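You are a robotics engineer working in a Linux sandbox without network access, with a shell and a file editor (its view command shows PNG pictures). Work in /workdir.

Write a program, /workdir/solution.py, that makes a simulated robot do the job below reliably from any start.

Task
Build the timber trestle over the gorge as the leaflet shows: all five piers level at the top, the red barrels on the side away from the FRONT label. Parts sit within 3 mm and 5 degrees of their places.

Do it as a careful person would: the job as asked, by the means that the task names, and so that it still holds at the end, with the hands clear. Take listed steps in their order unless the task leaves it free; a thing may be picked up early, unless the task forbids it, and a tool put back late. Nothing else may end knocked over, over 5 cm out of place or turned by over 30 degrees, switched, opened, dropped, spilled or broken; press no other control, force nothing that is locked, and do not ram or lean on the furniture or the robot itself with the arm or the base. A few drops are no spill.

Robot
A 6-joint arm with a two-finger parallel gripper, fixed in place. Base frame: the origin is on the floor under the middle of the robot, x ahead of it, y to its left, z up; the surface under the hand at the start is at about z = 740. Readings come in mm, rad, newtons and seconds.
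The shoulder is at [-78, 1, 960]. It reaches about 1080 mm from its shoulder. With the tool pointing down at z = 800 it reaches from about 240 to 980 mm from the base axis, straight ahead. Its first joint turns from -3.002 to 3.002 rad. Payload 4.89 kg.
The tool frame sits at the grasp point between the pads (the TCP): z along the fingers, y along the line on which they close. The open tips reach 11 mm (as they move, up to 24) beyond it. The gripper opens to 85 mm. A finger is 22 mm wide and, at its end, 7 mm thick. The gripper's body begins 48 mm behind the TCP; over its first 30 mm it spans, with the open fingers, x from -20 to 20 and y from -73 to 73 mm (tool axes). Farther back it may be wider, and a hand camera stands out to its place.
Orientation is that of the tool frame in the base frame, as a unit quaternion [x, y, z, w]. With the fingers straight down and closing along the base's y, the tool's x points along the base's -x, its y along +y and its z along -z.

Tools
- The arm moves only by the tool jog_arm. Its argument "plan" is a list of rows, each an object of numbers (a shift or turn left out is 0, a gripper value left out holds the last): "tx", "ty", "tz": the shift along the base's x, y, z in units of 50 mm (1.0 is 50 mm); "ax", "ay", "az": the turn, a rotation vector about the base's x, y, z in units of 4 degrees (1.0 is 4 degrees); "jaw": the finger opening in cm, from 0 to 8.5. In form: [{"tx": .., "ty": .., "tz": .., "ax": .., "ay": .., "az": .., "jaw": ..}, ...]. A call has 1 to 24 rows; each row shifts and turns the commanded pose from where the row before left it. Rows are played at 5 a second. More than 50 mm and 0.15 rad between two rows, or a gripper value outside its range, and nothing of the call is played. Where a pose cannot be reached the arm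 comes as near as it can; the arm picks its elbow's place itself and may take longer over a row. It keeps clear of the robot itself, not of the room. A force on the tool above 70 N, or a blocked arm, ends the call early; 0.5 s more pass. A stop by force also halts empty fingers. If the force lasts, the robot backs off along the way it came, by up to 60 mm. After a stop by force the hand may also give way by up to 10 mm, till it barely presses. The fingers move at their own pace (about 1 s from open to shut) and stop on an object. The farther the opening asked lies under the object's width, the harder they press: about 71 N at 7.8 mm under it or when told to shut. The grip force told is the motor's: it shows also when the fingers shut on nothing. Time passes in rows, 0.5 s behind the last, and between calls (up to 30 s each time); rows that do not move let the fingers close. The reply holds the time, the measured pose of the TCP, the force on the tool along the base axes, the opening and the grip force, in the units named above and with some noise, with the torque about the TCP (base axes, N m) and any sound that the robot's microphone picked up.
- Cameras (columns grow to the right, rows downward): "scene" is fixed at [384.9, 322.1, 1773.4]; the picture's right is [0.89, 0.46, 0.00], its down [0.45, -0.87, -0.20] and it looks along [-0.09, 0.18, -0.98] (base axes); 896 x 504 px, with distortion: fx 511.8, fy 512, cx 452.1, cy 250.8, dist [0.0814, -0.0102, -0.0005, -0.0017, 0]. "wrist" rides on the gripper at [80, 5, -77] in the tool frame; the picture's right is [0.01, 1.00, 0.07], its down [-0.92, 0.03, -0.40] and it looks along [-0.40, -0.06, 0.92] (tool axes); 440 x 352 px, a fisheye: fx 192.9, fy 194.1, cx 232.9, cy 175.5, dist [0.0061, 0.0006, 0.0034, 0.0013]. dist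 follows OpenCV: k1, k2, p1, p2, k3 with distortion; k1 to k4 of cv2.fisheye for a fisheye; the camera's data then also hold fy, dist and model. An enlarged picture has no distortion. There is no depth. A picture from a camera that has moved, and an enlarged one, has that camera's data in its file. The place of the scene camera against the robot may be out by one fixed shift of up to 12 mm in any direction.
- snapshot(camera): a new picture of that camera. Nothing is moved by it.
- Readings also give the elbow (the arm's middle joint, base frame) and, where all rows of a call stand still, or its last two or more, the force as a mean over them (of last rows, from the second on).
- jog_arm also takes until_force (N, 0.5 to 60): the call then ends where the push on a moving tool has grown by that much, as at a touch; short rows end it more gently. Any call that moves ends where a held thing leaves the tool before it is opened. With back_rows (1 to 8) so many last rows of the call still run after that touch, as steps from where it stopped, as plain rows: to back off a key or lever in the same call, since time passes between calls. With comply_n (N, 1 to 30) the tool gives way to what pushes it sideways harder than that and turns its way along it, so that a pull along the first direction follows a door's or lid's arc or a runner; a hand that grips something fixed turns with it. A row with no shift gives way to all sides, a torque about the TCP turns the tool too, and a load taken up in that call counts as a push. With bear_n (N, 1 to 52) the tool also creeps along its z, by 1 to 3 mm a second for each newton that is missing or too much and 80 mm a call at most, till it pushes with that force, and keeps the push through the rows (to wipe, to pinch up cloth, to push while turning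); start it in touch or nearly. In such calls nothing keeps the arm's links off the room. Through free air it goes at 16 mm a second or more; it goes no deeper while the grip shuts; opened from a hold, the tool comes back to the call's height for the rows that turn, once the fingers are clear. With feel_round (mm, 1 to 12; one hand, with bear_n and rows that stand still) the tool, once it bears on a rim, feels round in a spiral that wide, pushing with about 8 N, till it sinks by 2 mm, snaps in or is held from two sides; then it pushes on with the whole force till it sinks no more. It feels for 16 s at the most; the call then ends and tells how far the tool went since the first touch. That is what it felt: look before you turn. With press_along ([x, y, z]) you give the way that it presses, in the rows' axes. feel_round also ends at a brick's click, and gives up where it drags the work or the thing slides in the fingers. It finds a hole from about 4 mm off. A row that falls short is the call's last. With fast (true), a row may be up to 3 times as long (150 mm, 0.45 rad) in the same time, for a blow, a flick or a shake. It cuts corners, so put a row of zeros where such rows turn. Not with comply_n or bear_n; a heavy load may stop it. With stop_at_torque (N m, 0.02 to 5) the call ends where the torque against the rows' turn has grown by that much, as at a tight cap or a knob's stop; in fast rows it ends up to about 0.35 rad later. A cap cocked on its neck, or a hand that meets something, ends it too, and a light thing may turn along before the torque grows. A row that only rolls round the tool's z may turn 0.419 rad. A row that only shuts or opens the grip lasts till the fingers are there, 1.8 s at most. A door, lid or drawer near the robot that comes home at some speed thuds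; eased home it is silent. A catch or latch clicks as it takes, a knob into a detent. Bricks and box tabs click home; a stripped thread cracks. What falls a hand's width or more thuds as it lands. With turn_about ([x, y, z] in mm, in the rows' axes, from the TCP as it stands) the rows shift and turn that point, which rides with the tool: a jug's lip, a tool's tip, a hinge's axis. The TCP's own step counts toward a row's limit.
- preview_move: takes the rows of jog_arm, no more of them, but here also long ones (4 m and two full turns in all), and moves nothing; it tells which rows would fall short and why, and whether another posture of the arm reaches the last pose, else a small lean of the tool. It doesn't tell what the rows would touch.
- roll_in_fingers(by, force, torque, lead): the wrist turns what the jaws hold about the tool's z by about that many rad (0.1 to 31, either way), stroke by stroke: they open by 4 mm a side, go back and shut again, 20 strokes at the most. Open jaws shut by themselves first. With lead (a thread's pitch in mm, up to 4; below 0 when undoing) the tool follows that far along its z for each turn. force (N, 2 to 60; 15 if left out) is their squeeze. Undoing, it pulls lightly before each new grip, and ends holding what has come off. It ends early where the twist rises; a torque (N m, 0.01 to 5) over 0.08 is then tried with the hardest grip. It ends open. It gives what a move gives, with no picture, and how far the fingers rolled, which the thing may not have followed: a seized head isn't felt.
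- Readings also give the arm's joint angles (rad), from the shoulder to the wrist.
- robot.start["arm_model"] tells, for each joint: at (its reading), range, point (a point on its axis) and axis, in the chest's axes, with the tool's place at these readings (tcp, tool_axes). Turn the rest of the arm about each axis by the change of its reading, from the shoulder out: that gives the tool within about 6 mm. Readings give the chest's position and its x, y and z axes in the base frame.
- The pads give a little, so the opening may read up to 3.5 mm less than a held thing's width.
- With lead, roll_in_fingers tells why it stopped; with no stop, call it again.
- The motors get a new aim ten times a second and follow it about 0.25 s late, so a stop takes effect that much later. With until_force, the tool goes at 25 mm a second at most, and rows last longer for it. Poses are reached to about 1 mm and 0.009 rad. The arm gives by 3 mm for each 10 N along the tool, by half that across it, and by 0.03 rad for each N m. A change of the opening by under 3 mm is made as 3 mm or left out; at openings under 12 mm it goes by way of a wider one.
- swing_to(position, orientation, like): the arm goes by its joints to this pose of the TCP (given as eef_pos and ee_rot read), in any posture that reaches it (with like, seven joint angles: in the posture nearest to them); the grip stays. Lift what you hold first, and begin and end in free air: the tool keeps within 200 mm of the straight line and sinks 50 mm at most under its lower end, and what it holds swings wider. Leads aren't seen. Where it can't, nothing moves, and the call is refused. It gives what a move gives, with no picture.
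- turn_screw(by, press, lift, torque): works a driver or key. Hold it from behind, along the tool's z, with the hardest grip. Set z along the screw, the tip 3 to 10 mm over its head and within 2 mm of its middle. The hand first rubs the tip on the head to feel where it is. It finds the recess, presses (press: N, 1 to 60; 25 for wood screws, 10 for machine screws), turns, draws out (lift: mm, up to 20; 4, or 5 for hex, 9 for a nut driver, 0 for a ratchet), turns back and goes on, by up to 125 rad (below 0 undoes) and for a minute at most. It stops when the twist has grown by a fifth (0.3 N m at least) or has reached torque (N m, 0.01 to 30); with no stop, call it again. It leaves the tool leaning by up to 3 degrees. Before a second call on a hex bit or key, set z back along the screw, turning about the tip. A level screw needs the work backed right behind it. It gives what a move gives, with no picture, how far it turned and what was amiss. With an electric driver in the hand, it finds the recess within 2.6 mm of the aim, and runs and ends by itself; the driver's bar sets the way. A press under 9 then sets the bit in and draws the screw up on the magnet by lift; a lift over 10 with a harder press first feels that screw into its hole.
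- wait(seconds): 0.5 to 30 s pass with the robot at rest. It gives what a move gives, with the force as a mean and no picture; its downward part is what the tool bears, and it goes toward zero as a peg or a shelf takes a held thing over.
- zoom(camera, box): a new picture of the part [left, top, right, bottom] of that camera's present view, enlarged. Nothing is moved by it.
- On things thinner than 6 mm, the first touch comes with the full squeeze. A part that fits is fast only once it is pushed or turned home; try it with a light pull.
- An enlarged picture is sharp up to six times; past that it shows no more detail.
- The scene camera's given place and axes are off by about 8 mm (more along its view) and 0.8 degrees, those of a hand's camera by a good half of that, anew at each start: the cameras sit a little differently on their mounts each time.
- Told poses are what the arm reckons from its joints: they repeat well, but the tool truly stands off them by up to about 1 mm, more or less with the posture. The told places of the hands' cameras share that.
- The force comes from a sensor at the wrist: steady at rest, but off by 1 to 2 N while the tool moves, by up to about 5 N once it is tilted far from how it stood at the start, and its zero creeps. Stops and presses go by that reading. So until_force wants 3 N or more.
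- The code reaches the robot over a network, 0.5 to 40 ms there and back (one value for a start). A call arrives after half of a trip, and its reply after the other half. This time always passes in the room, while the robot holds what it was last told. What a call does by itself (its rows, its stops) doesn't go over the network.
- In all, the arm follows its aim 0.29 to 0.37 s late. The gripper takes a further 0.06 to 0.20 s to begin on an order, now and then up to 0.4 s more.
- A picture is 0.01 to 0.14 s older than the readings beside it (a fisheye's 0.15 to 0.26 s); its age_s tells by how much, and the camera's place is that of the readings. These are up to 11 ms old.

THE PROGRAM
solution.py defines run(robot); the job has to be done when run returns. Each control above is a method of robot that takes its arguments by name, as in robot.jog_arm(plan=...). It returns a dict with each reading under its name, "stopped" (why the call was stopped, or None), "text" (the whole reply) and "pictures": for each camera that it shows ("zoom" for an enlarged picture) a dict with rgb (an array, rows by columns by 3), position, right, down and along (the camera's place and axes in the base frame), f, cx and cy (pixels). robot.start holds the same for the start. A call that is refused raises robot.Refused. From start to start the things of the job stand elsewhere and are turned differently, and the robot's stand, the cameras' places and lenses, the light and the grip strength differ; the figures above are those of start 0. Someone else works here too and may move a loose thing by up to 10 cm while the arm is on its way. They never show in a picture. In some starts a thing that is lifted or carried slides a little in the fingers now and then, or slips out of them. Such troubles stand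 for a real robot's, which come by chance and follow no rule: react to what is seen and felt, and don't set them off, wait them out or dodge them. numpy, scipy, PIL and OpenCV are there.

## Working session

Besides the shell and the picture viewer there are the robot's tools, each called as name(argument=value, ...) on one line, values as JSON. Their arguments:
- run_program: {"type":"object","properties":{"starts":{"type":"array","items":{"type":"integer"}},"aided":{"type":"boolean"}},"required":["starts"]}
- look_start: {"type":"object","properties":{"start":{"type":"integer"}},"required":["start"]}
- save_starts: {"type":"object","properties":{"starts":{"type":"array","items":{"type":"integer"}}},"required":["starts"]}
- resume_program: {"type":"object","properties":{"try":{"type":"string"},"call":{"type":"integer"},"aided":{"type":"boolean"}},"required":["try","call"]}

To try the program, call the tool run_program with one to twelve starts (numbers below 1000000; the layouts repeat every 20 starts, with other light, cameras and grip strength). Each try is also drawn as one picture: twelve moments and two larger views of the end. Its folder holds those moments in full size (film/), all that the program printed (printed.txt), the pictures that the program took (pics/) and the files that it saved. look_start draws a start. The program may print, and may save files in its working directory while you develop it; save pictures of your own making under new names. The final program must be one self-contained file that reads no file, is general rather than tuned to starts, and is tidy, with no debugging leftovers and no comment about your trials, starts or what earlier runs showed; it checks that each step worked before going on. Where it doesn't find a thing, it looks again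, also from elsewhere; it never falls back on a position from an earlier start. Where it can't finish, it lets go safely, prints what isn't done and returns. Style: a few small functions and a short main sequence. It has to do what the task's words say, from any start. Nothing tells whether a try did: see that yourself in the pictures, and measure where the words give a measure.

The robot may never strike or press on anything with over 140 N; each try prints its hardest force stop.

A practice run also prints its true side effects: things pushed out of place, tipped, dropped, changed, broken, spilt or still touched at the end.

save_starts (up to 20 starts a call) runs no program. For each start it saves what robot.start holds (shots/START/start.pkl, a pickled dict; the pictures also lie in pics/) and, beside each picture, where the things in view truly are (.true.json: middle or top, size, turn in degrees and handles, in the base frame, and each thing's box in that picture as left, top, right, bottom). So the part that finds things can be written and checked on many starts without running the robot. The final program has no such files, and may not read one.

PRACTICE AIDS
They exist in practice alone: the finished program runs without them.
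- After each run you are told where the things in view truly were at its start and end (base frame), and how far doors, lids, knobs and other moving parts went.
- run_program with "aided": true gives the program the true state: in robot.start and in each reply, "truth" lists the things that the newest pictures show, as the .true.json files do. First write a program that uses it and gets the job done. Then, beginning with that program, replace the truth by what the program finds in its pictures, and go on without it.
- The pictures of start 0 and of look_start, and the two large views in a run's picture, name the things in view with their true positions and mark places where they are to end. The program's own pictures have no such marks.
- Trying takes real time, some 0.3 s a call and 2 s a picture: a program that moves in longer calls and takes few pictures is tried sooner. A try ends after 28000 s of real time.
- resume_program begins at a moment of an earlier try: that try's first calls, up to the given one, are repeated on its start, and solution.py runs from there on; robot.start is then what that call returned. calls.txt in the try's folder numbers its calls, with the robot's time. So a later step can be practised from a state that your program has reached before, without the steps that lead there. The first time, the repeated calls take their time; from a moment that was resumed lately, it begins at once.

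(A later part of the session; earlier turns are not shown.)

run_program(starts=[58,69,72,62])

```text
start 58: the program ran to its end; ended at 993 s after 851 calls; force stops 0; side effects: none; picture: runs/038_start58/film.png
truly, at the start (base frame, mm): shortest timber pier middle [731.0, 202.0, 776.0], turned 144.0 degrees; medium timber pier middle [259.0, 556.0, 790.0], turned -36.0 degrees; tallest timber pier middle [302.0, 517.0, 799.0], turned 144.0 degrees; tall timber pier middle [687.0, 241.0, 796.0], turned -36.0 degrees; short timber pier middle [208.0, 585.0, 781.0], turned 144.0 degrees; stone abutment middle [208.0, 401.0, 778.0], turned -170.0 degrees; long stringer middle [411.0, 539.0, 760.0], turned 143.0 degrees; track deck middle [88.0, 499.0, 759.0], turned -152.0 degrees; red water barrel middle [150.0, 448.0, 763.0], turned -50.0 degrees; stone abutment middle [447.0, 96.0, 758.0], turned 95.0 degrees; long stringer middle [419.0, 258.0, 760.0], turned 144.0 degrees; track deck middle [667.0, 132.0, 761.0], turned -14.0 degrees; red water barrel middle [603.0, 89.0, 763.0], turned -79.0 degrees; plaster gorge middle [493.0, 377.0, 789.0], turned -36.0 degrees; trestle kit board middle [458.0, 330.0, 754.0], turned -36.0 degrees; trestle leaflet middle [524.0, 629.0, 878.0], turned -37.0 degrees
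truly, at the end (base frame, mm): shortest timber pier middle [406.0, 441.0, 832.0], turned 144.0 degrees; medium timber pier middle [453.0, 414.0, 823.0], turned -36.0 degrees; tallest timber pier middle [493.0, 377.0, 808.0], turned 144.0 degrees; tall timber pier middle [540.0, 349.0, 817.0], turned -37.0 degrees; short timber pier middle [580.0, 312.0, 826.0], turned 144.0 degrees; stone abutment middle [362.0, 473.0, 841.0], turned 144.0 degrees; long stringer middle [484.0, 364.0, 855.0], turned 144.0 degrees; track deck middle [560.0, 327.0, 862.0], turned 144.0 degrees; red water barrel middle [476.0, 445.0, 861.0], turned -50.0 degrees; stone abutment middle [624.0, 280.0, 841.0], turned -36.0 degrees; long stringer middle [503.0, 389.0, 855.0], turned 144.0 degrees; track deck middle [425.0, 427.0, 862.0], turned -36.0 degrees; red water barrel middle [564.0, 381.0, 861.0], turned -81.0 degrees
0.5]
Next: the barrel
  call 737 t 910
   t0 0.85 +3.7/4   t180 0.68 -3.6/4  [70] sides -> 0
  plan: width 13.8 cost 0.0 at [ 0. -0.  4.] lean 0 -> 0, to place [0. 0.]
  [71] inspect n2 score 0.74 moved [0.1 0. ]
  width 13.7 of 13.8, force 42
  [72] held n1 1s score 0.56 slid [-0.2 -0.2  0.4] [-0.1 -0.5 -0. ]
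  [73] gorge n1 score 0.56 off [ 0.2  0.4 -0. ] 0.04
  hover: off [ 0.5 -0.4]  down: off [ 0.5 -0.   0. ] [ 0.1  0.2 -0.5] [0.9, -0.7, 6.2] 
  [74] inspect n2 score 0.81 moved [0.8 0.2]
  miss [0.8 0.2]
Next: the barrel
  call 776 t 960
   t0 0.78 +3.4/4   t180 0.63 -3.5/4  [75] sides -> 0
  plan: width 13.8 cost 0.0 at [ 0. -0.  4.] lean 0 -> 0, to place [0. 0.]
  [76] inspect n2 score 0.80 moved [0.8 0. ]
  width 13.7 of 13.8, force 38
  [77] held n1 1s score 0.53 slid [-0.2 -0.1 -0. ] [-0.1 -0.3 -0. ]
  [78] gorge n1 score 0.40 off [ 0.7 -0.1  0. ] -0.04
  hover: off [0.6 0.1]  down: off [ 0.5  0.  -0.1] [-0.4 -0.5 -0.4] [0.8, 0.0, 6.4] 
  [79] inspect n2 score 0.62 moved [1.3 0.1]
  miss [1.3 0.1]
  [80] survey 
  gorge in survey 0.61 [0.8 0.2]
missing [] []
The trestle is built.
















































































































































































































































































































































































































































































































































































































































































































































































































































































































































































































































































































































































































































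 BUILT 13 ['tallest pier: stopped in row 5: the held thing left the too @69', 'abutment: it is not where it was @193', 'medium pier: stopped in row 12: the held thing left the to @285'] t 1026

start 69: the program ran to its end; ended at 823 s after 681 calls; force stops 0; side effects: none; picture: runs/038_start69/film.png
truly, at the start (base frame, mm): shortest timber pier middle [470.0, 613.0, 769.0], turned -175.0 degrees; medium timber pier middle [-95.0, 570.0, 782.0], turned 5.0 degrees; tallest timber pier middle [-39.0, 568.0, 791.0], turned -175.0 degrees; tall timber pier middle [414.0, 614.0, 788.0], turned 5.0 degrees; short timber pier middle [-150.0, 558.0, 774.0], turned -175.0 degrees; stone abutment middle [-137.0, 339.0, 767.0], turned -177.0 degrees; long stringer middle [195.0, 484.0, 754.0], turned 3.0 degrees; track deck middle [-81.0, 465.0, 754.0], turned -169.0 degrees; red water barrel middle [-128.0, 405.0, 757.0], turned 129.0 degrees; stone abutment middle [506.0, 397.0, 767.0], turned 135.0 degrees; long stringer middle [162.0, 392.0, 754.0], turned 4.0 degrees; track deck middle [479.0, 520.0, 754.0], turned -179.0 degrees; red water barrel middle [502.0, 468.0, 757.0], turned 1.0 degrees; plaster gorge middle [188.0, 588.0, 782.0], turned 5.0 degrees; trestle kit board middle [193.0, 533.0, 747.0], turned 5.0 degrees
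truly, at the end (base frame, mm): shortest timber pier middle [84.0, 579.0, 823.0], turned -175.0 degrees; medium timber pier middle [135.0, 591.0, 814.0], turned 5.0 degrees; tallest timber pier middle [188.0, 589.0, 800.0], turned -175.0 degrees; tall timber pier middle [239.0, 599.0, 808.0], turned 5.0 degrees; short timber pier middle [291.0, 598.0, 817.0], turned -175.0 degrees; stone abutment middle [344.0, 603.0, 832.0], turned 5.0 degrees; long stringer middle [190.0, 574.0, 845.0], turned -175.0 degrees; track deck middle [107.0, 582.0, 852.0], turned -175.0 degrees; red water barrel middle [132.0, 628.0, 851.0], turned 131.0 degrees; stone abutment middle [32.0, 575.0, 832.0], turned -175.0 degrees; long stringer middle [187.0, 604.0, 845.0], turned 5.0 degrees; track deck middle [268.0, 596.0, 852.0], turned -175.0 degrees; red water barrel middle [236.0, 637.0, 851.0], turned -25.0 degrees
1] gorge n2 score 0.74 off [ 0.1  0.3 -0.1] 0.10
  miss [0.7 0.4]
Next: the barrel
  call 578 t 730
   t0 0.79 +3.5/4   t180 0.63 -3.4/4  [62] sides -> 0
  plan: width 13.3 cost 0.0 at [ 0. -0.  3.] lean 0 -> 0, to place [0. 0.]
  [63] inspect n2 score 0.87 moved [0.4 0. ]
  width 13.1 of 13.3, force 30
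  [64] held n1 1s score 0.52 slid [-0.2  0.1  0.1] [0. 0. 0.]
  [65] gorge n1 score 0.54 off [-0.1 -0.2 -0. ] -0.01
  hover: off [ 0.3 -0.3]  down: off [ 0.3  0.4 -0. ] [ 0.1  0.1 -0. ] [0.0, 0.5, 0.5] 9: the force on
  [66] inspect n2 score 0.80 moved [0.4 0.1]
  miss [0.4 0.1]
Next: the barrel
  call 613 t 773
   t0 0.74 +3.9/4   t180 0.59 -3.8/4  [67] sides -> 0
  plan: width 13.3 cost 0.0 at [ 0. -0.  3.] lean 0 -> 0, to place [0. 0.]
  [68] inspect n2 score 0.84 moved [0.3 0. ]
  width 13.1 of 13.3, force 30
  [69] held n1 1s score 0.52 slid [-0.5  0.2  0.3] [0. 0. 0.]
  [70] gorge n1 score 0.58 off [-0.5 -0.1 -0. ] 0.00
  hover: off [-0.4  0.2]  down: off [ 0.1  0.4 -1.2] [ 0.3 -0.2  0. ] [-0.3, 0.3, 4.4] 
  [71] inspect n2 score 0.82 moved [0.6 0.2]
  miss [0.6 0.2]
  settle 2.1 -> 1.9 []
  settle 2.0 -> 1.8 []
  [72] survey 
  gorge in survey 0.59 [1.1 0.1]
missing [] []
The trestle is built.
















































































































































































































































































































































































































































































































































































































































































































































































































































































































































































































































































































































































































































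 BUILT 13 ['stringer: stopped in row 5: the held thing left the too @320'] t 838

start 72: the program ran to its end; ended at 738 s after 588 calls; force stops 0; side effects: none; picture: runs/038_start72/film.png
truly, at the start (base frame, mm): shortest timber pier middle [644.0, 534.0, 763.0], turned 176.0 degrees; medium timber pier middle [78.0, 583.0, 777.0], turned -4.0 degrees; tallest timber pier middle [134.0, 572.0, 786.0], turned 176.0 degrees; tall timber pier middle [589.0, 543.0, 783.0], turned -4.0 degrees; short timber pier middle [22.0, 580.0, 769.0], turned 176.0 degrees; stone abutment middle [339.0, 368.0, 765.0], turned -46.0 degrees; long stringer middle [364.0, 455.0, 748.0], turned -179.0 degrees; track deck middle [83.0, 475.0, 749.0], turned 171.0 degrees; red water barrel middle [16.0, 430.0, 751.0], turned 48.0 degrees; stone abutment middle [702.0, 503.0, 765.0], turned -132.0 degrees; long stringer middle [217.0, 646.0, 748.0], turned 175.0 degrees; track deck middle [465.0, 381.0, 749.0], turned 11.0 degrees; red water barrel middle [614.0, 462.0, 751.0], turned 84.0 degrees; trestle kit board middle [357.0, 499.0, 742.0], turned -4.0 degrees; plaster gorge middle [361.0, 555.0, 776.0], turned -4.0 degrees
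truly, at the end (base frame, mm): shortest timber pier middle [257.0, 563.0, 817.0], turned 176.0 degrees; medium timber pier middle [309.0, 565.0, 809.0], turned -4.0 degrees; tallest timber pier middle [361.0, 555.0, 795.0], turned 176.0 degrees; tall timber pier middle [413.0, 557.0, 803.0], turned -5.0 degrees; short timber pier middle [465.0, 547.0, 812.0], turned 176.0 degrees; stone abutment middle [517.0, 544.0, 827.0], turned -4.0 degrees; long stringer middle [363.0, 570.0, 839.0], turned 176.0 degrees; track deck middle [442.0, 549.0, 847.0], turned -4.0 degrees; red water barrel middle [312.0, 602.0, 845.0], turned 43.0 degrees; stone abutment middle [205.0, 567.0, 827.0], turned 176.0 degrees; long stringer middle [360.0, 540.0, 839.0], turned 176.0 degrees; track deck middle [280.0, 562.0, 847.0], turned -4.0 degrees; red water barrel middle [417.0, 595.0, 845.0], turned 86.0 degrees
] [-0.   0.1 -0.2] [-0.4, 0.1, 5.5] 
  mimics 0.63 0.50 0.45 0.43 0.55
  [57] inspect n4 score 0.66 moved [0.1 0.4]
  [58] gorge n2 score 0.71 off [ 0.1 -0.2 -0.3] 0.02
  miss [0.5 0.4]
Next: the barrel
  call 475 t 657
   t0 0.84 +3.3/4   t180 0.67 -3.3/4  [59] sides -> 0
  plan: width 13.3 cost 0.0 at [ 0. -0.  3.] lean 0 -> 0, to place [0. 0.]
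  [60] inspect n2 score 0.83 moved [1.1 0. ]
  width 13.2 of 13.3, force 47
  [61] held n1 1s score 0.58 slid [ 0.2  0.  -1.5] [ 0. -0.  0.]
  [62] gorge n1 score 0.61 off [-0.3  0.9  0. ] 0.05
  hover: off [-0.9  0.1]  down: off [-0.3 -0.2 -1.2] [ 0.1  0.2 -0.1] [-0.8, -0.3, 4.2] 
  [63] inspect n2 score 0.77 moved [0.9 0.4]
  miss [0.9 0.4]
Next: the barrel
  call 515 t 710
   t0 0.79 +3.3/4   t180 0.64 -3.4/4  [64] sides -> 0
  plan: width 13.3 cost 0.0 at [ 0. -0.  3.] lean 0 -> 0, to place [0. 0.]
  [65] inspect n2 score 0.83 moved [0.3 0. ]
  width 13.2 of 13.3, force 46
  [66] held n1 1s score 0.55 slid [ 0.  0. -0.] [-0. -0. -0.]
  [67] gorge n1 score 0.60 off [0.  0.1 0. ] -0.02
  hover: off [ 0.9 -0.2]  down: off [ 0.5 -0.2 -0.9] [-0.3 -0.2  0.3] [-1.5, -0.5, 6.6] 
  [68] inspect n2 score 0.69 moved [0.4 0.6]
  miss [0.4 0.6]
  [69] survey 
  gorge in survey 0.59 [0.6 0. ]
missing [] []
The trestle is built.
















































































































































































































































































































































































































































































































































































































































































































































































































































































































































































































































































































































































































































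 BUILT 13 [] t 780

start 62: the program ran to its end; ended at 771 s after 595 calls; force stops 0; side effects: none; picture: runs/038_start62/film.png
truly, at the start (base frame, mm): shortest timber pier middle [683.0, 524.0, 768.0], turned 166.0 degrees; medium timber pier middle [118.0, 671.0, 783.0], turned -14.0 degrees; tallest timber pier middle [172.0, 651.0, 791.0], turned 166.0 degrees; tall timber pier middle [629.0, 544.0, 788.0], turned -14.0 degrees; short timber pier middle [61.0, 679.0, 774.0], turned 166.0 degrees; stone abutment middle [63.0, 470.0, 770.0], turned -169.0 degrees; long stringer middle [258.0, 425.0, 753.0], turned 174.0 degrees; track deck middle [98.0, 558.0, 754.0], turned 149.0 degrees; red water barrel middle [51.0, 515.0, 756.0], turned -97.0 degrees; stone abutment middle [606.0, 309.0, 767.0], turned 21.0 degrees; long stringer middle [354.0, 459.0, 753.0], turned 164.0 degrees; track deck middle [661.0, 423.0, 754.0], turned 156.0 degrees; red water barrel middle [712.0, 496.0, 756.0], turned 92.0 degrees; trestle kit board middle [386.0, 539.0, 747.0], turned -14.0 degrees; plaster gorge middle [400.0, 594.0, 782.0], turned -14.0 degrees
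truly, at the end (base frame, mm): shortest timber pier middle [296.0, 620.0, 824.0], turned 166.0 degrees; medium timber pier middle [350.0, 614.0, 815.0], turned -14.0 degrees; tallest timber pier middle [400.0, 595.0, 801.0], turned 166.0 degrees; tall timber pier middle [454.0, 588.0, 809.0], turned -14.0 degrees; short timber pier middle [504.0, 569.0, 818.0], turned 166.0 degrees; stone abutment middle [244.0, 634.0, 834.0], turned 166.0 degrees; long stringer middle [405.0, 610.0, 847.0], turned 166.0 degrees; track deck middle [320.0, 615.0, 854.0], turned -14.0 degrees; red water barrel middle [359.0, 652.0, 853.0], turned -98.0 degrees; stone abutment middle [556.0, 555.0, 834.0], turned -14.0 degrees; long stringer middle [397.0, 580.0, 847.0], turned 166.0 degrees; track deck middle [481.0, 574.0, 854.0], turned 166.0 degrees; red water barrel middle [463.0, 626.0, 853.0], turned 173.0 degrees
0.1 -0.  -0.2] [-0.6, -1.2, 5.4] 
  mimics 0.55 0.50 0.37 0.37 0.43
  [57] inspect n4 score 0.63 moved [0.6 0.6]
  [58] gorge n2 score 0.75 off [ 0.1  0.1 -0.2] 0.03
  miss [0.6 0.6]
Next: the barrel
  call 486 t 661
   t0 0.73 +3.7/4   t180 0.58 -3.7/4  [59] sides -> 0
  plan: width 13.7 cost 0.0 at [ 0. -0.  4.] lean 0 -> 0, to place [0. 0.]
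  [60] inspect n2 score 0.75 moved [0.5 0. ]
  width 13.6 of 13.7, force 19
  [61] held n1 1s score 0.52 slid [ 0.   0.9 -0.9] [0.1 0.  0. ]
  [62] gorge n1 score 0.53 off [-0.1 -0.4 -0. ] 0.00
  hover: off [ 0.1 -0.1]  down: off [-0.   0.6  0.4] [ 0.  -0.1 -0.3] [-0.5, -1.1, 6.5] 
  [63] inspect n2 score 0.80 moved [0.4 0.2]
  miss [0.4 0.2]
Next: the barrel
  call 523 t 711
   t0 0.59 +3.7/4   t180 0.47 -3.6/4  [64] sides -> 0
  plan: width 13.7 cost 0.0 at [ 0. -0.  4.] lean 0 -> 0, to place [0. 0.]
  [65] inspect n2 score 0.79 moved [0.8 0. ]
  width 13.6 of 13.7, force 19
  [66] held n1 1s score 0.53 slid [ 0.1  0.8 -0.7] [ 0.1 -0.1  0. ]
  [67] gorge n1 score 0.55 off [ 0.1 -0.7  0. ] -0.02
  hover: off [-0.   0.4]  down: off [0.1 0.4 0.7] [ 0.4 -0.1 -0. ] [0.0, -0.4, 8.3] 
  [68] inspect n2 score 0.78 moved [0.5 0.3]
  miss [0.5 0.3]
  [69] survey 
  gorge in survey 0.62 [1. 0.]
missing [] []
The trestle is built.
















































































































































































































































































































































































































































































































































































































































































































































































































































































































































































































































































































































































































































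 BUILT 13 [] t 781
```

```bash
cd /workdir && ls && cat build.sh opt.sh && wc -l src/* && ls runs 2>/dev/null | tail -5
```

```text
P.pkl
P2.pkl
P3.pkl
P4.pkl
base.py
body.py
build.sh
collect.py
cr2.py
crop.py
data
dev.py
e1.py
e2.py
e3.py
e4.py
e5.py
e6.py
ed.py
g1.py
g2.py
g3.py
g3lib.py
g4.py
g5.py
geo.py
lg.sh
lh.sh
mont.py
o1.txt
o2.txt
o3.txt
o4.txt
opt.sh
pics
res.py
runs
shots
show.py
sn.py
solution.py
src
src_011
src_014
src_016
src_021
src_036
start0
t1.py
t10.py
t11.py
t12.py
t13.py
t14.py
t15.py
t16.py
t17.py
t18.py
t19.py
t2.py
t20.py
t21.py
t22.py
t23.py
t24.py
t25.py
t26.py
t27.py
t28.py
t29.py
t3.py
t30.py
t31.py
t32.py
t33.py
t34.py
t35.py
t36.py
t37.py
t38.py
t39.py
t4.py
t40.py
t5.py
t6.py
t7.py
t8.py
t9.py
v
#!/bin/bash
cd /workdir
if [ "$1" = final ]; then cat src/[1-9]*.py | grep -v '#DEV' > solution.py; else cat src/[0-9]*.py > solution.py; fi
python3 -c "import ast;ast.parse(open('solution.py').read())" && wc -l solution.py
#!/bin/bash
sed -i "s/^OPT = .*/OPT = dict($1)  #DEV/" /workdir/src/0_dev.py; /workdir/build.sh
   18 src/0_dev.py
  253 src/1_shapes.py
  206 src/2_vision.py
  171 src/3_arm.py
   78 src/4_kit.py
  411 src/5_site.py
  198 src/6_plan.py
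  267 src/7_work.py
  121 src/8_main.py
 1723 total
036_start69
038_start58
038_start62
038_start69
038_start72
```

```bash
cd /workdir && cat src/0_dev.py src/1_shapes.py src/2_vision.py
```

```text
import time, pickle  #DEV
T0, NOTES = time.time(), []  #DEV
def pack(views): return [dict(rgb=v.rgb, f=v.f, centre=v.centre, told=v.told, tool=v.screens[0][1], opening=v.opening) for v in views]  #DEV
def note(tag, views, site, before, seen, text, **more):  #DEV
    NOTES.append(tag); n = len(NOTES); print('  [%d] %s %s' % (n, tag, text))  #DEV
    state = dict(kit=site.kit, scale=site.scale, gorge=site.gorge.pose, loose=[(p.kind.name, p.pose) for p in site.loose], built=[(site.places.index(k), p.pose) for k, p in site.built.items()])  #DEV
    pickle.dump(dict(tag=tag, views=pack(views), trim=views[0].trim if views else None, state=state, kind=seen and seen.kind.name, before=before, seen=seen and seen.pose, **more), open('n%03d.pkl' % n, 'wb'))  #DEV
OPT = dict(sides=1)  #DEV
TROUBLES, DROPS, RNG, STEP = [], [], [], []  #DEV
def dev_start(robot):  #DEV
    RNG.append(np.random.default_rng(int(robot.start['pictures']['wrist']['rgb'].sum()) // 20000 + OPT.get('seed', 0)))  #DEV
    for group in OPT.get('drop', ()): DROPS.append(int(RNG[0].choice(group)))  #DEV
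def dev_drop(arm, site, poses):  #DEV
    if STEP[0] in DROPS and norm((poses[-1][:3, 3] - site.places[STEP[0]].middle)[:2] @ site.kit[:2, 1]) < 70 and poses[-1][2, 3] > site.places[STEP[0]].middle[2] + 25:  #DEV
        DROPS.remove(STEP[0]); way = [(k, p) for k in range(1, len(poses)) for p in path(poses[k - 1], poses[k], step=10., swing=99)[1:]]  #DEV
        k, p = way[int(RNG[0].uniform(*OPT.get('when', (.1, 1))) * len(way))]  #DEV
        arm.go(*poses[:k], p, step=25.); arm.jaws(85); arm.jaws(0)  #DEV
        raise Trouble('practice drop')  #DEV
"""Builds the timber trestle over the gorge.

Every part is found by fitting its shape to the edges in hand-camera pictures. It is measured
again in the fingers, set down under a force limit and checked in its place.
Lengths are in mm; poses are 4x4 matrices. The kit's frame lies on the board under the middle of
the gorge, with x along the bridge and y away from the FRONT label.
"""
from collections import Counter
from contextlib import contextmanager
from copy import copy
from dataclasses import dataclass, replace
from functools import cached_property, lru_cache
from itertools import islice, product

import cv2
import numpy as np
from numpy.linalg import inv, norm
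from scipy.optimize import linprog
from scipy.spatial import ConvexHull
from scipy.spatial.transform import Rotation


# ---------------------------------------------------------------- poses

def shift(x=0., y=0., z=0.):
    pose = np.eye(4)
    pose[:3, 3] = x, y, z
    return pose


def turn(x=0., y=0., z=0.):
    """The turn by a rotation vector in degrees."""
    pose = np.eye(4)
    pose[:3, :3] = cv2.Rodrigues(np.radians([x, y, z]))[0]
    return pose


def turn_of(pose):
    return Rotation.from_matrix(pose[:3, :3]).as_rotvec(degrees=True)


def yaw_of(pose):
    return np.degrees(np.arctan2(pose[1, 0] - pose[0, 1], pose[0, 0] + pose[1, 1]))


def tilt_of(pose):
    return np.degrees(np.arctan2(norm(pose[:2, 2]), pose[2, 2]))


def apply(pose, points):
    return np.asarray(points) @ pose[:3, :3].T + pose[:3, 3]


def unit(vectors):
    return vectors / np.maximum(norm(vectors, axis=-1, keepdims=True), 1e-9)


def grid(*axes):
    return np.stack(np.meshgrid(*axes, indexing='ij'), -1).reshape(-1, len(axes)).astype(float)


X, Y, Z = np.eye(3)
DOWN = turn(y=180)
LOG = []  #DEV


# ---------------------------------------------------------------- shapes

class Solid:
    """A union of convex pieces with points along its edges; `plain` pieces only fill space."""

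    def __init__(self, pieces, plain=(), scale=1., step=2.):
        self.pieces = [scale * piece for piece in (*pieces, *plain)]
        self.hulls = [ConvexHull(piece) for piece in self.pieces]
        self.shown, self.step = self.hulls[:len(pieces)], step
        planes = [np.unique(hull.equations.round(4), axis=0) for hull in self.hulls]
        self.planes = np.vstack(planes).astype(np.float32)
        self.faces = [slice(end - len(own), end) for own, end in zip(planes, np.cumsum([len(own) for own in planes]))]
        points = np.vstack(self.pieces)
        self.corners = points[ConvexHull(points).vertices]
        self.middle = (points.min(0) + points.max(0)) / 2
        self.radius = norm(points - self.middle, axis=1).max()

    def heights(self, points):
        return self.planes[:, :3] @ points.T.astype(np.float32) + self.planes[:, 3:]

    def contains(self, points):
        heights = self.heights(points)
        return np.any([heights[faces].max(0) < 0 for faces in self.faces], 0)

    def hides(self, points, eye):
        """Which points have some of the solid between them and the eye."""
        near, far = self.heights(points) + .05, self.heights(eye[None]) + .05
        cut = near / np.where(near == far, 1e-6, near - far)
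        enter, leave = cut * (near >= far), 1 + (cut - 1) * (near < far)
        return np.any([enter[faces].max(0, initial=0) < leave[faces].min(0, initial=1) for faces in self.faces], 0)

    @cached_property
    def edges(self):
        """Rows of a point, its edge's direction and the normals of the two faces beside it."""
        rows = []
        for hull in self.shown:
            for (face, k), other in np.ndenumerate(hull.neighbors):
                left, right = hull.equations[[face, other], :3]
                if face < other and left @ right < .9999:
                    a, b = hull.points[np.delete(hull.simplices[face], k)]
                    count = round(norm(b - a) / self.step)
                    rows += [(a + (b - a) * (i + .5) / count, unit(b - a), left, right) for i in range(count)]
        rows = np.array(rows)
        at, _, left, right = rows.transpose(1, 0, 2)
        covered = np.c_[self.contains(at + .1 * left - .02 * right), self.contains(at + .1 * right - .02 * left)]
        nook = (covered.sum(1) == 1) & self.contains(at + np.where(covered[:, :1], .4 * left + right, left + .4 * right))
        rows[:, 2:][covered] *= -1
        return rows[nook | ~covered.any(1)]

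    @cached_property
    def merit(self):
        """How much each edge point counts: more where few run its way, as at the ends of a beam."""
        way = abs(self.edges[:, 1]).argmax(1)
        return np.bincount(way)[way] ** -.6

    @cached_property
    def skin(self):
        """Rows of a point and its normal, spread over the faces."""
        corners = np.vstack([hull.points[hull.simplices] for hull in self.shown])
        normals = np.vstack([hull.equations[:, :3] for hull in self.shown])
        area = norm(np.cross(corners[:, 1] - corners[:, 0], corners[:, 2] - corners[:, 0]), axis=1)
        random = np.random.default_rng(0)
        pick = random.choice(len(area), max(500, int(area.sum() / 30)), p=area / area.sum())
        at = np.einsum('ij,ijk->ik', random.dirichlet(np.ones(3), len(pick)), corners[pick])
        return np.stack([at, normals[pick]], 1)[~self.contains(at + .1 * normals[pick])]

    @cached_property
    def points(self):
        return np.vstack([self.corners, self.edges[:, 0], self.skin[:, 0]])


def box(x, y, z):
    """A box from three ranges; a single number is half of a centred range."""
    return grid(*[(-side, side) if np.isscalar(side) else side for side in (x, y, z)])


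def prism(xs, outline):
    return np.array([(x, y, z) for x in xs for y, z in outline], float)


def lathe(profile, sides):
    angles = np.arange(sides) * 2 * np.pi / sides
    return np.array([(r * np.cos(a), r * np.sin(a), z) for a in angles for r, z in profile])


def frame(x, width, length, profile):
    """Four mitred walls; the profile lists (inset, height)."""
    sides = [[(x + s * (width - d), e * (length - d), z) for d, z in profile for e in (-1, 1)] for s in (-1, 1)]
    ends = [[(x + e * (width - d), s * (length - d), z) for d, z in profile for e in (-1, 1)] for s in (-1, 1)]
    return list(np.array(sides + ends))


def lugs(xs, z):
    """The three blocks that make the stringers' two notches."""
    return [prism(xs, [(a, z), (b, z), (a, z + 1.7), (b, z + 1.7), (a + 1.6, z + 4.6), (b - 1.6, z + 4.6)])
            for a, b in ((-27.1, -21.4), (-10.6, 10.6), (21.4, 27.1))]


# The kit at its nominal size. A pier's rank runs from 0 (shortest) to 4 (tallest).
SOCKET_X = (-112, 112, -56, 56, 0)
HOLDER_X = (305, -365, -305, 245, -245)
KEY_X, BANK_Z, CAP_Z, PIN_Y = 168, 66, 98, 47
BOARD = box(400, (-214.5, 95.5), (-9, 0))


def pier_height(rank):
    return 40 + 12 * rank


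def pier_shape(rank):
    top, spread, platform = pier_height(rank), 1.68 * rank, rank in (2, 3)
    pieces = [box(4, (-36, 56 if platform else 36), (top - 6.7, top)), box(4.55, 41.7 + spread, (0, 10))]
    for side in (-1, 1):
        for high, low in ((27, 34.7 + spread), (11, 11)):
            post = [(side * y + d, z) for y, z in ((high, top - 6.7), (low, 10)) for d in (-3.2, 3.2)]
            pieces.append(prism((-3.2, 3.2), post))
        ends = np.array([(-side * 30, top - 9.9), (side * (36.6 + spread), 13.7)])
        across = unit(ends[1] - ends[0])[::-1] * (1.8, -1.8)
        pieces.append(prism((side * 3.2, side * 4.4), [*(ends + across), *(ends - across)]))
    if platform:
        pieces += [box(10, (35, 59), (top, top + 3)), lathe([(2.2, 3), (2.2, 8.5), (1.2, 9.7)], 10) + (0, PIN_Y, top)]
    return pieces + lugs((-4, 4), top), []


def abutment_shape():
    wall = np.vstack([box((-13, -6), 29, (31.6, 45.5)), box((-13, -8), 29, (48.5,))])
    return [box(13, 29, (0, 31.6)), wall] + lugs((-1, 11), 32), [box(12.5, 28.5, (31, 32))]


def stringer_shape():
    return [np.vstack([box(173 - inset, 5 - inset, (z,)) for inset, z in ((0, 12), (0, 1.2), (.54, .54), (1.2, 0))])], []


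def deck_shape():
    ties = [box((x - 2.5, x + 2.5), 28.5, (5, 9.3)) for x in np.linspace(-84, 84, 19)]
    guards = [box(86.5, (side * 24.5, side * 28.5), (9.3, 12.8)) for side in (-1, 1)]
    rails = [box(86.4, (side * 15.9, side * 17.9), (9.3, 13.3)) for side in (-1, 1)]
    return ties + guards + rails + [box(78, 10.5, (0, 5))], [box(84, 26, (5.4, 5.7))]


def barrel_shape():
    hole = lathe([(2.6, 0), (2.6, .5)], 10)
    return [lathe([(6.48, .15), (7.15, 4.4), (7.15, 14.7), (6.48, 19.15)], 18), hole], []


def gorge_shape():
    pieces, ground = [box(200, 57.8, (0, 11))], [(-153, BANK_Z), (153, BANK_Z)]
    for rank, x in enumerate(SOCKET_X):
        floor = CAP_Z - pier_height(rank)
        profile = [(0, floor), (0, floor + 9), (1.9, floor + 9), (3.3, floor + 7.5), (3.3, floor)]
        pieces += frame(x, 8, 45.2 + 1.68 * rank, profile)
        ground += [(x - 9, floor + 2), (x + 9, floor + 2)]
    for side in (-1, 1):
        key = np.vstack([box(4, 14, (0, 5)), box(2.8, 12.8, (6.3,))]) + (side * KEY_X, 0, BANK_Z)
        pieces += [key, box((side * 153.3, side * 198.7), 56.5, (11, BANK_Z + .2))]
    ground.sort()
    slopes = [np.vstack([box((x,), 56.5, (0, z)) for x, z in pair]) for pair in zip(ground, ground[1:])]
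    return pieces, slopes


def holders_shape():
    profile = [(0, 0), (0, 8), (3, 8), (3, 0)]
    return [wall for rank, x in enumerate(HOLDER_X) for wall in frame(x, 9, 46.3 + 1.68 * rank, profile)], []


def tip_reach(opening):
    """How far the finger tips lie beyond the TCP."""
    return np.sqrt(57 ** 2 - (opening / 2 - 6) ** 2) - 32.8


@lru_cache(None)
def hand_solid(opening):
    """The gripper and its cameras in the tool frame, for a whole number of mm between the pads."""
    y, z = opening / 2, tip_reach(opening)
    knuckle = box(19.5, (y + 1, y + 31), (z - 56, z - 39))
    finger = [box(11, (y, y + 7), (z - 39, z)), box(8, (y + 7, y + 15), (z - 39, z - 6)),
              np.vstack([knuckle, box(19.5, (6, 68), (-98, -82))])]
    body = [box(20, 38, (-95, -48)), lathe([(44, -85), (44, -150)], 8), lathe([(55, -150), (55, -260)], 8)]
    cameras = [np.vstack([box((66, 104), (-10, 20), (-108, -69)), box((35,), 8, (-135, -115))]),
               box((-72, -30), 20, (-128, -82))]
    return Solid(finger + [piece * (1, -1, 1) for piece in finger] + body + cameras, step=3.)


@lru_cache(None)
def hand_screen(opening):
    """The pieces of the hand that stand in its own camera's view, with a margin along the pads."""
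    return Solid(hand_solid(opening - 2).pieces[:7])


# ---------------------------------------------------------------- seeing

def sample(image, pixels):
    pixels = pixels.astype(np.float32)
    return cv2.remap(image, pixels[..., 0], pixels[..., 1], cv2.INTER_LINEAR, borderMode=cv2.BORDER_REPLICATE)


def edge_tensor(rgb):
    """Each pixel's gradient products xx, xy and yy."""
    image = cv2.GaussianBlur(np.sqrt(rgb.astype(np.float32) + 8), (0, 0), .6)
    gx, gy = cv2.Scharr(image, -1, 1, 0) / 32, cv2.Scharr(image, -1, 0, 1) / 32
    return cv2.GaussianBlur(np.stack([(gx * gx).sum(2), (gx * gy).sum(2), (gy * gy).sum(2)], -1), (0, 0), .7)


def edge_energy(tensor, tx, ty):
    """The squared strength of edges that run along the unit direction (tx, ty)."""
    along = tensor[..., 0] * tx * tx + 2 * tensor[..., 1] * tx * ty + tensor[..., 2] * ty * ty
    return np.maximum(tensor[..., 0] + tensor[..., 2] - 6 * along, 0)


class View:
    """An undistorted picture. `trim` is the camera's true pose in the frame of its told one."""

    def __init__(self, picture, trim=np.eye(4), screens=()):
        self.rgb, self.f, self.trim, self.screens = picture['rgb'], picture['f'], trim, list(screens)
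        self.centre = np.array([picture['cx'], picture['cy']]) - .5
        axes = np.transpose([picture['right'], picture['down'], picture['along']])
        self.told = shift(*picture['position']) @ turn(*turn_of(axes))
        self.tensor = edge_tensor(self.rgb)
        self.noise = .04 + 6 * np.percentile(self.tensor[..., 0] + self.tensor[..., 2], 30)
        self.tensor /= self.noise

    @property
    def pose(self):
        return self.told @ self.trim

    @property
    def eye(self):
        return self.pose[:3, 3]

    def unhidden(self, screens=()):
        """The mask of the pixels that show none of the (solid, pose) screens."""
        mask = np.ones(self.rgb.shape[:2], np.uint8)
        for solid, pose in (*self.screens, *screens):
            for piece in solid.pieces:
                outline = self.project(apply(pose, piece)).clip(-2e4, 2e4).round().astype(np.int32)
                cv2.fillConvexPoly(mask, cv2.convexHull(outline), 0)
        return mask

    def unexplained(self, bodies):
        """The mask of the pixels that show neither the hand nor an edge of the (solid, pose) bodies."""
        mask = self.unhidden()
        for solid, pose in bodies:
            rows = solid.edges[self.outline(solid, pose, bodies)]
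            strokes = self.project(apply(pose, rows[:, :1] + [[-2], [2]] * rows[:, 1:2]))
            cv2.polylines(mask, list(strokes.round().astype(np.int32)), False, 0)
        return mask

    @cached_property
    def tints(self):
        """Each pixel's log(red / green) and log(green / blue)."""
        return -np.diff(np.log(cv2.blur(self.rgb, (3, 3)) + np.float32(5)))

    def project(self, points):
        local = apply(inv(self.pose), points)
        return local[..., :2] / np.maximum(local[..., 2:], 1) * self.f + self.centre

    def frames(self, points):
        pixels = self.project(points)
        return ((pixels > 2) & (pixels < np.array(self.rgb.shape[1::-1]) - 3)).all(-1)

    def sees(self, points, screens=(), among=True):
        """Which points are in the picture and behind none of the (solid, pose) screens."""
        seen, eye = self.frames(points) & among, self.eye
        rays = unit(points - eye)
        for solid, pose in (*self.screens, *screens) if seen.any() else ():
            middle = apply(pose, solid.middle) - eye
            near = seen & (middle @ middle - (rays @ middle) ** 2 < solid.radius ** 2)
            if near.any():
                seen[near] = ~solid.hides(apply(inv(pose), points[near]), apply(inv(pose), eye))
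        return seen

    def outline(self, solid, pose, screens):
        """The numbers of the solid's edge points that should show in the picture."""
        at = apply(pose, solid.edges[:, 0])
        index = np.flatnonzero(self.frames(at))
        sight = unit(apply(inv(pose), self.eye) - solid.edges[index, 0])
        along, left, right = np.einsum('ijk,ik->ji', solid.edges[index, 1:], sight)
        sharp = (solid.edges[index, 2] * solid.edges[index, 3]).sum(1) < .75
        index = index[((left * right < 0) | (left > 0) & (right > 0) & sharp) & (abs(along) < .96)]
        index = index[::len(index) // 700 + 1]
        return index[self.sees(at[index], [(solid, pose), *screens])]

    def on_level(self, pixels, z):
        rays = np.c_[(pixels - self.centre) / self.f, np.ones(len(pixels))] @ self.pose[:3, :3].T
        return self.eye + rays * ((z - self.eye[2]) / rays[:, 2:])


def edges_near(view, at, along, normal, blur):
    """For each edge point: its tolerance, and the offsets along its normal and the strengths of the
    picture's edges near it."""
    pixels = view.project(at)
    across, tangent = view.project(at + normal) - pixels, unit(view.project(at + .1 * along) - pixels)
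    pixel = 1 / np.median(norm(across, axis=1))
    blur, step = np.maximum(blur, pixel), .7 * pixel
    reach = int(3.5 * blur.max() / step) + 1
    offsets = step * np.arange(-reach, reach + 1)
    tensor = sample(view.tensor, pixels[:, None] + offsets[:, None] * across[:, None])
    energy = edge_energy(tensor, tangent[:, :1], tangent[:, 1:])
    before, here, after = energy[:, :-2], energy[:, 1:-1], energy[:, 2:]
    strength = ((here > before) & (here >= after)) * here / (here + 1)
    offset = offsets[1:-1] + step * np.clip((before - after) / np.minimum(before - 2 * here + after, -1e-9), -1, 1) / 2
    best = np.argpartition(-strength * np.exp(-(offset / blur[:, None]) ** 2 / 8), 5, axis=1)[:, :5]
    return blur, np.take_along_axis(offset, best, 1), np.take_along_axis(strength, best, 1)


def fit(solid, pose, views, spread, blurs=(3, 2, 1.2, .7, .4), screens=(), axes=np.eye(4)):
    """Moves a solid onto the pictures' edges; gives its pose and the share of its edges found, each
    counted by how much the pose hangs on it.

    `spread` is how far it may be off: three shifts and three turns (degrees) along `axes`, and
    optionally its size (per cent) and six more for the camera's trim, which is changed in place."""
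    if not views:
        return pose, 0.
    spread, trim = np.array(spread, float), views[0].trim.copy()
    count, state = len(spread), np.zeros(13)
    pivot = shift(*apply(pose, solid.middle)) @ turn(*turn_of(axes))
    start, corners = inv(pivot) @ pose, np.inf
    for blur in blurs:
        if abs(apply(pose, solid.corners) - corners).max() > 1.5:
            outlines, corners = [view.outline(solid, pose, screens) for view in views], apply(pose, solid.corners)
        rows = []
        for view, index in zip(views, outlines):
            if len(index):
                at, along = apply(pose, solid.edges[index, 0]), unit(solid.edges[index, 1] @ pose[:3, :3].T)
                normal, lever, camera = unit(np.cross(at - view.eye, along)), at - apply(pose, solid.middle), view.pose[:3, :3]
                slopes = np.c_[normal @ pivot[:3, :3], np.radians(np.cross(lever, normal)) @ pivot[:3, :3],
                               (lever * normal).sum(1) / 100,
                               -normal @ camera, -np.radians(np.cross(at - view.eye, normal)) @ camera][:, :count]
                doubt = np.minimum(norm(slopes * spread, axis=1), blur)
                rows.append((slopes, *edges_near(view, at, along, normal, doubt)))
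        if sum(len(row[0]) for row in rows) < 12:
            return pose, 0.
        slopes, width, offset, strength = map(np.concatenate, zip(*rows))
        change = np.zeros(count)
        for _ in range(10):
            odds = strength * np.exp(-((offset - (slopes @ change)[:, None]) / width[:, None]) ** 2 / 2)
            weight = min(.3, 3 / len(slopes) ** .5) / width ** 2 / (odds.sum(1) + .3)
            change = np.linalg.solve(slopes.T * (weight * odds.sum(1)) @ slopes + np.diag(spread ** -2),
                                     slopes.T @ (weight * (odds * offset).sum(1)) - state[:count] / spread ** 2)
        state[:count] += change
        pose = pivot @ shift(*state[:3]) @ turn(*state[3:6]) @ np.diag([1 + state[6] / 100] * 3 + [1]) @ start
        views[0].trim[:] = trim @ shift(*state[7:10]) @ turn(*state[10:])
    variance = inv(slopes.T @ slopes + np.diag(spread ** -2))
    leverage, unseen = (slopes @ variance * slopes).sum(1), np.trace(variance[:3, :3]) / spread[:3].max() ** 2
    return pose, leverage @ odds.max(1) / (leverage.sum() + unseen)


class EdgeMap:
    """The edges in the pictures of some stations, by direction, laid out on the level planes of a frame."""

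    def __init__(self, stations, frame, low, high, cell, mask=View.unhidden):
        self.frame, self.cell, self.mask, self.layers = frame @ shift(*low), cell, mask, {}
        self.size = tuple((np.subtract(high, low) / cell).astype(int).tolist())
        self.stations = [(apply(inv(self.frame), views[0].eye), self.ground_edges(views)) for views in stations]

    def ground_edges(self, views):
        fine, angles = (2 * self.size[0], 2 * self.size[1]), np.arange(12) * np.pi / 12
        ground, square = np.zeros((12, *self.size[::-1]), np.float32), grid((4, 400), (4, 400))
        for view in views:
            spots = apply(inv(self.frame), view.on_level(square, self.frame[2, 3]))[:, :2] / self.cell * 2 + .5
            warp = cv2.getPerspectiveTransform(square.astype(np.float32), spots.astype(np.float32))
            tensor = edge_tensor(cv2.warpPerspective(view.rgb, warp, fine, borderMode=cv2.BORDER_REPLICATE)) / view.noise
            tensor *= cv2.erode(cv2.warpPerspective(self.mask(view), warp, fine), np.ones((5, 5)))[..., None]
            for edges, angle in zip(ground, angles):
                energy = edge_energy(tensor, float(np.cos(angle)), float(np.sin(angle)))
                strength = cv2.GaussianBlur(cv2.dilate(energy / (energy + 1), None), (0, 0), 1)
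                np.maximum(edges, cv2.resize(strength, self.size, interpolation=cv2.INTER_AREA), out=edges)
        return [edges - .5 * cv2.blur(edges, (11, 11)) for edges in ground]

    def layer(self, z, direction):
        if (z, direction) not in self.layers:
            warps = [np.c_[(1 - z / eye[2]) * np.eye(2), eye[:2] / self.cell * z / eye[2] + 120] for eye, _ in self.stations]
            layers = [cv2.warpAffine(ground[direction], warp, np.add(self.size, 240)) for warp, (_, ground) in zip(warps, self.stations)]
            self.layers[z, direction] = np.int16(300 * np.mean(layers, 0) + .5)
        return self.layers[z, direction]

    def search(self, solid, rest, yaws, count):
        """The best few (score, pose) of a solid that lies in the pose `rest`, turned within `yaws`."""
        at, along = apply(rest, solid.edges[:, 0]), solid.edges[:, 1] @ rest[:3, :3].T
        on_top = (abs(along[:, 2]) < .62) & ~solid.hides(solid.edges[:, 0], apply(inv(rest), (3, 2, 3000)))
        pick = np.searchsorted(np.cumsum(solid.merit * on_top), np.arange(.5, 90) / 90 * (solid.merit @ on_top))
        at, slant = at[pick], np.degrees(np.arctan2(along[pick, 1], along[pick, 0]))
        heights, (width, height) = (3 * (at[:, 2] / 3).round()).tolist(), self.size
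        best, best_yaw = np.zeros((height, width), np.int16), np.zeros((height, width), np.float32)
        for yaw in np.arange(*yaws, np.degrees(1.5 * self.cell / norm(at[:, :2], axis=1).max())):
            cells = ((apply(turn(z=yaw), at)[:, :2] / self.cell).round().astype(int) + 120).tolist()
            total = np.zeros_like(best)
            for (x, y), z, direction in zip(cells, heights, ((slant + yaw) / 15).round().astype(int) % 12):
                total += self.layer(z, direction)[y:y + height, x:x + width]
            best_yaw[total > best], best = yaw, np.maximum(best, total)
        peaks = np.argwhere((best == cv2.dilate(best, np.ones((9, 9)))) & (best > 0))
        return [(best[y, x] / 300 / len(at), self.frame @ shift(x * self.cell, y * self.cell) @ turn(z=best_yaw[y, x]) @ rest)
                for y, x in sorted(peaks, key=lambda peak: -best[tuple(peak)])[:count]]
```

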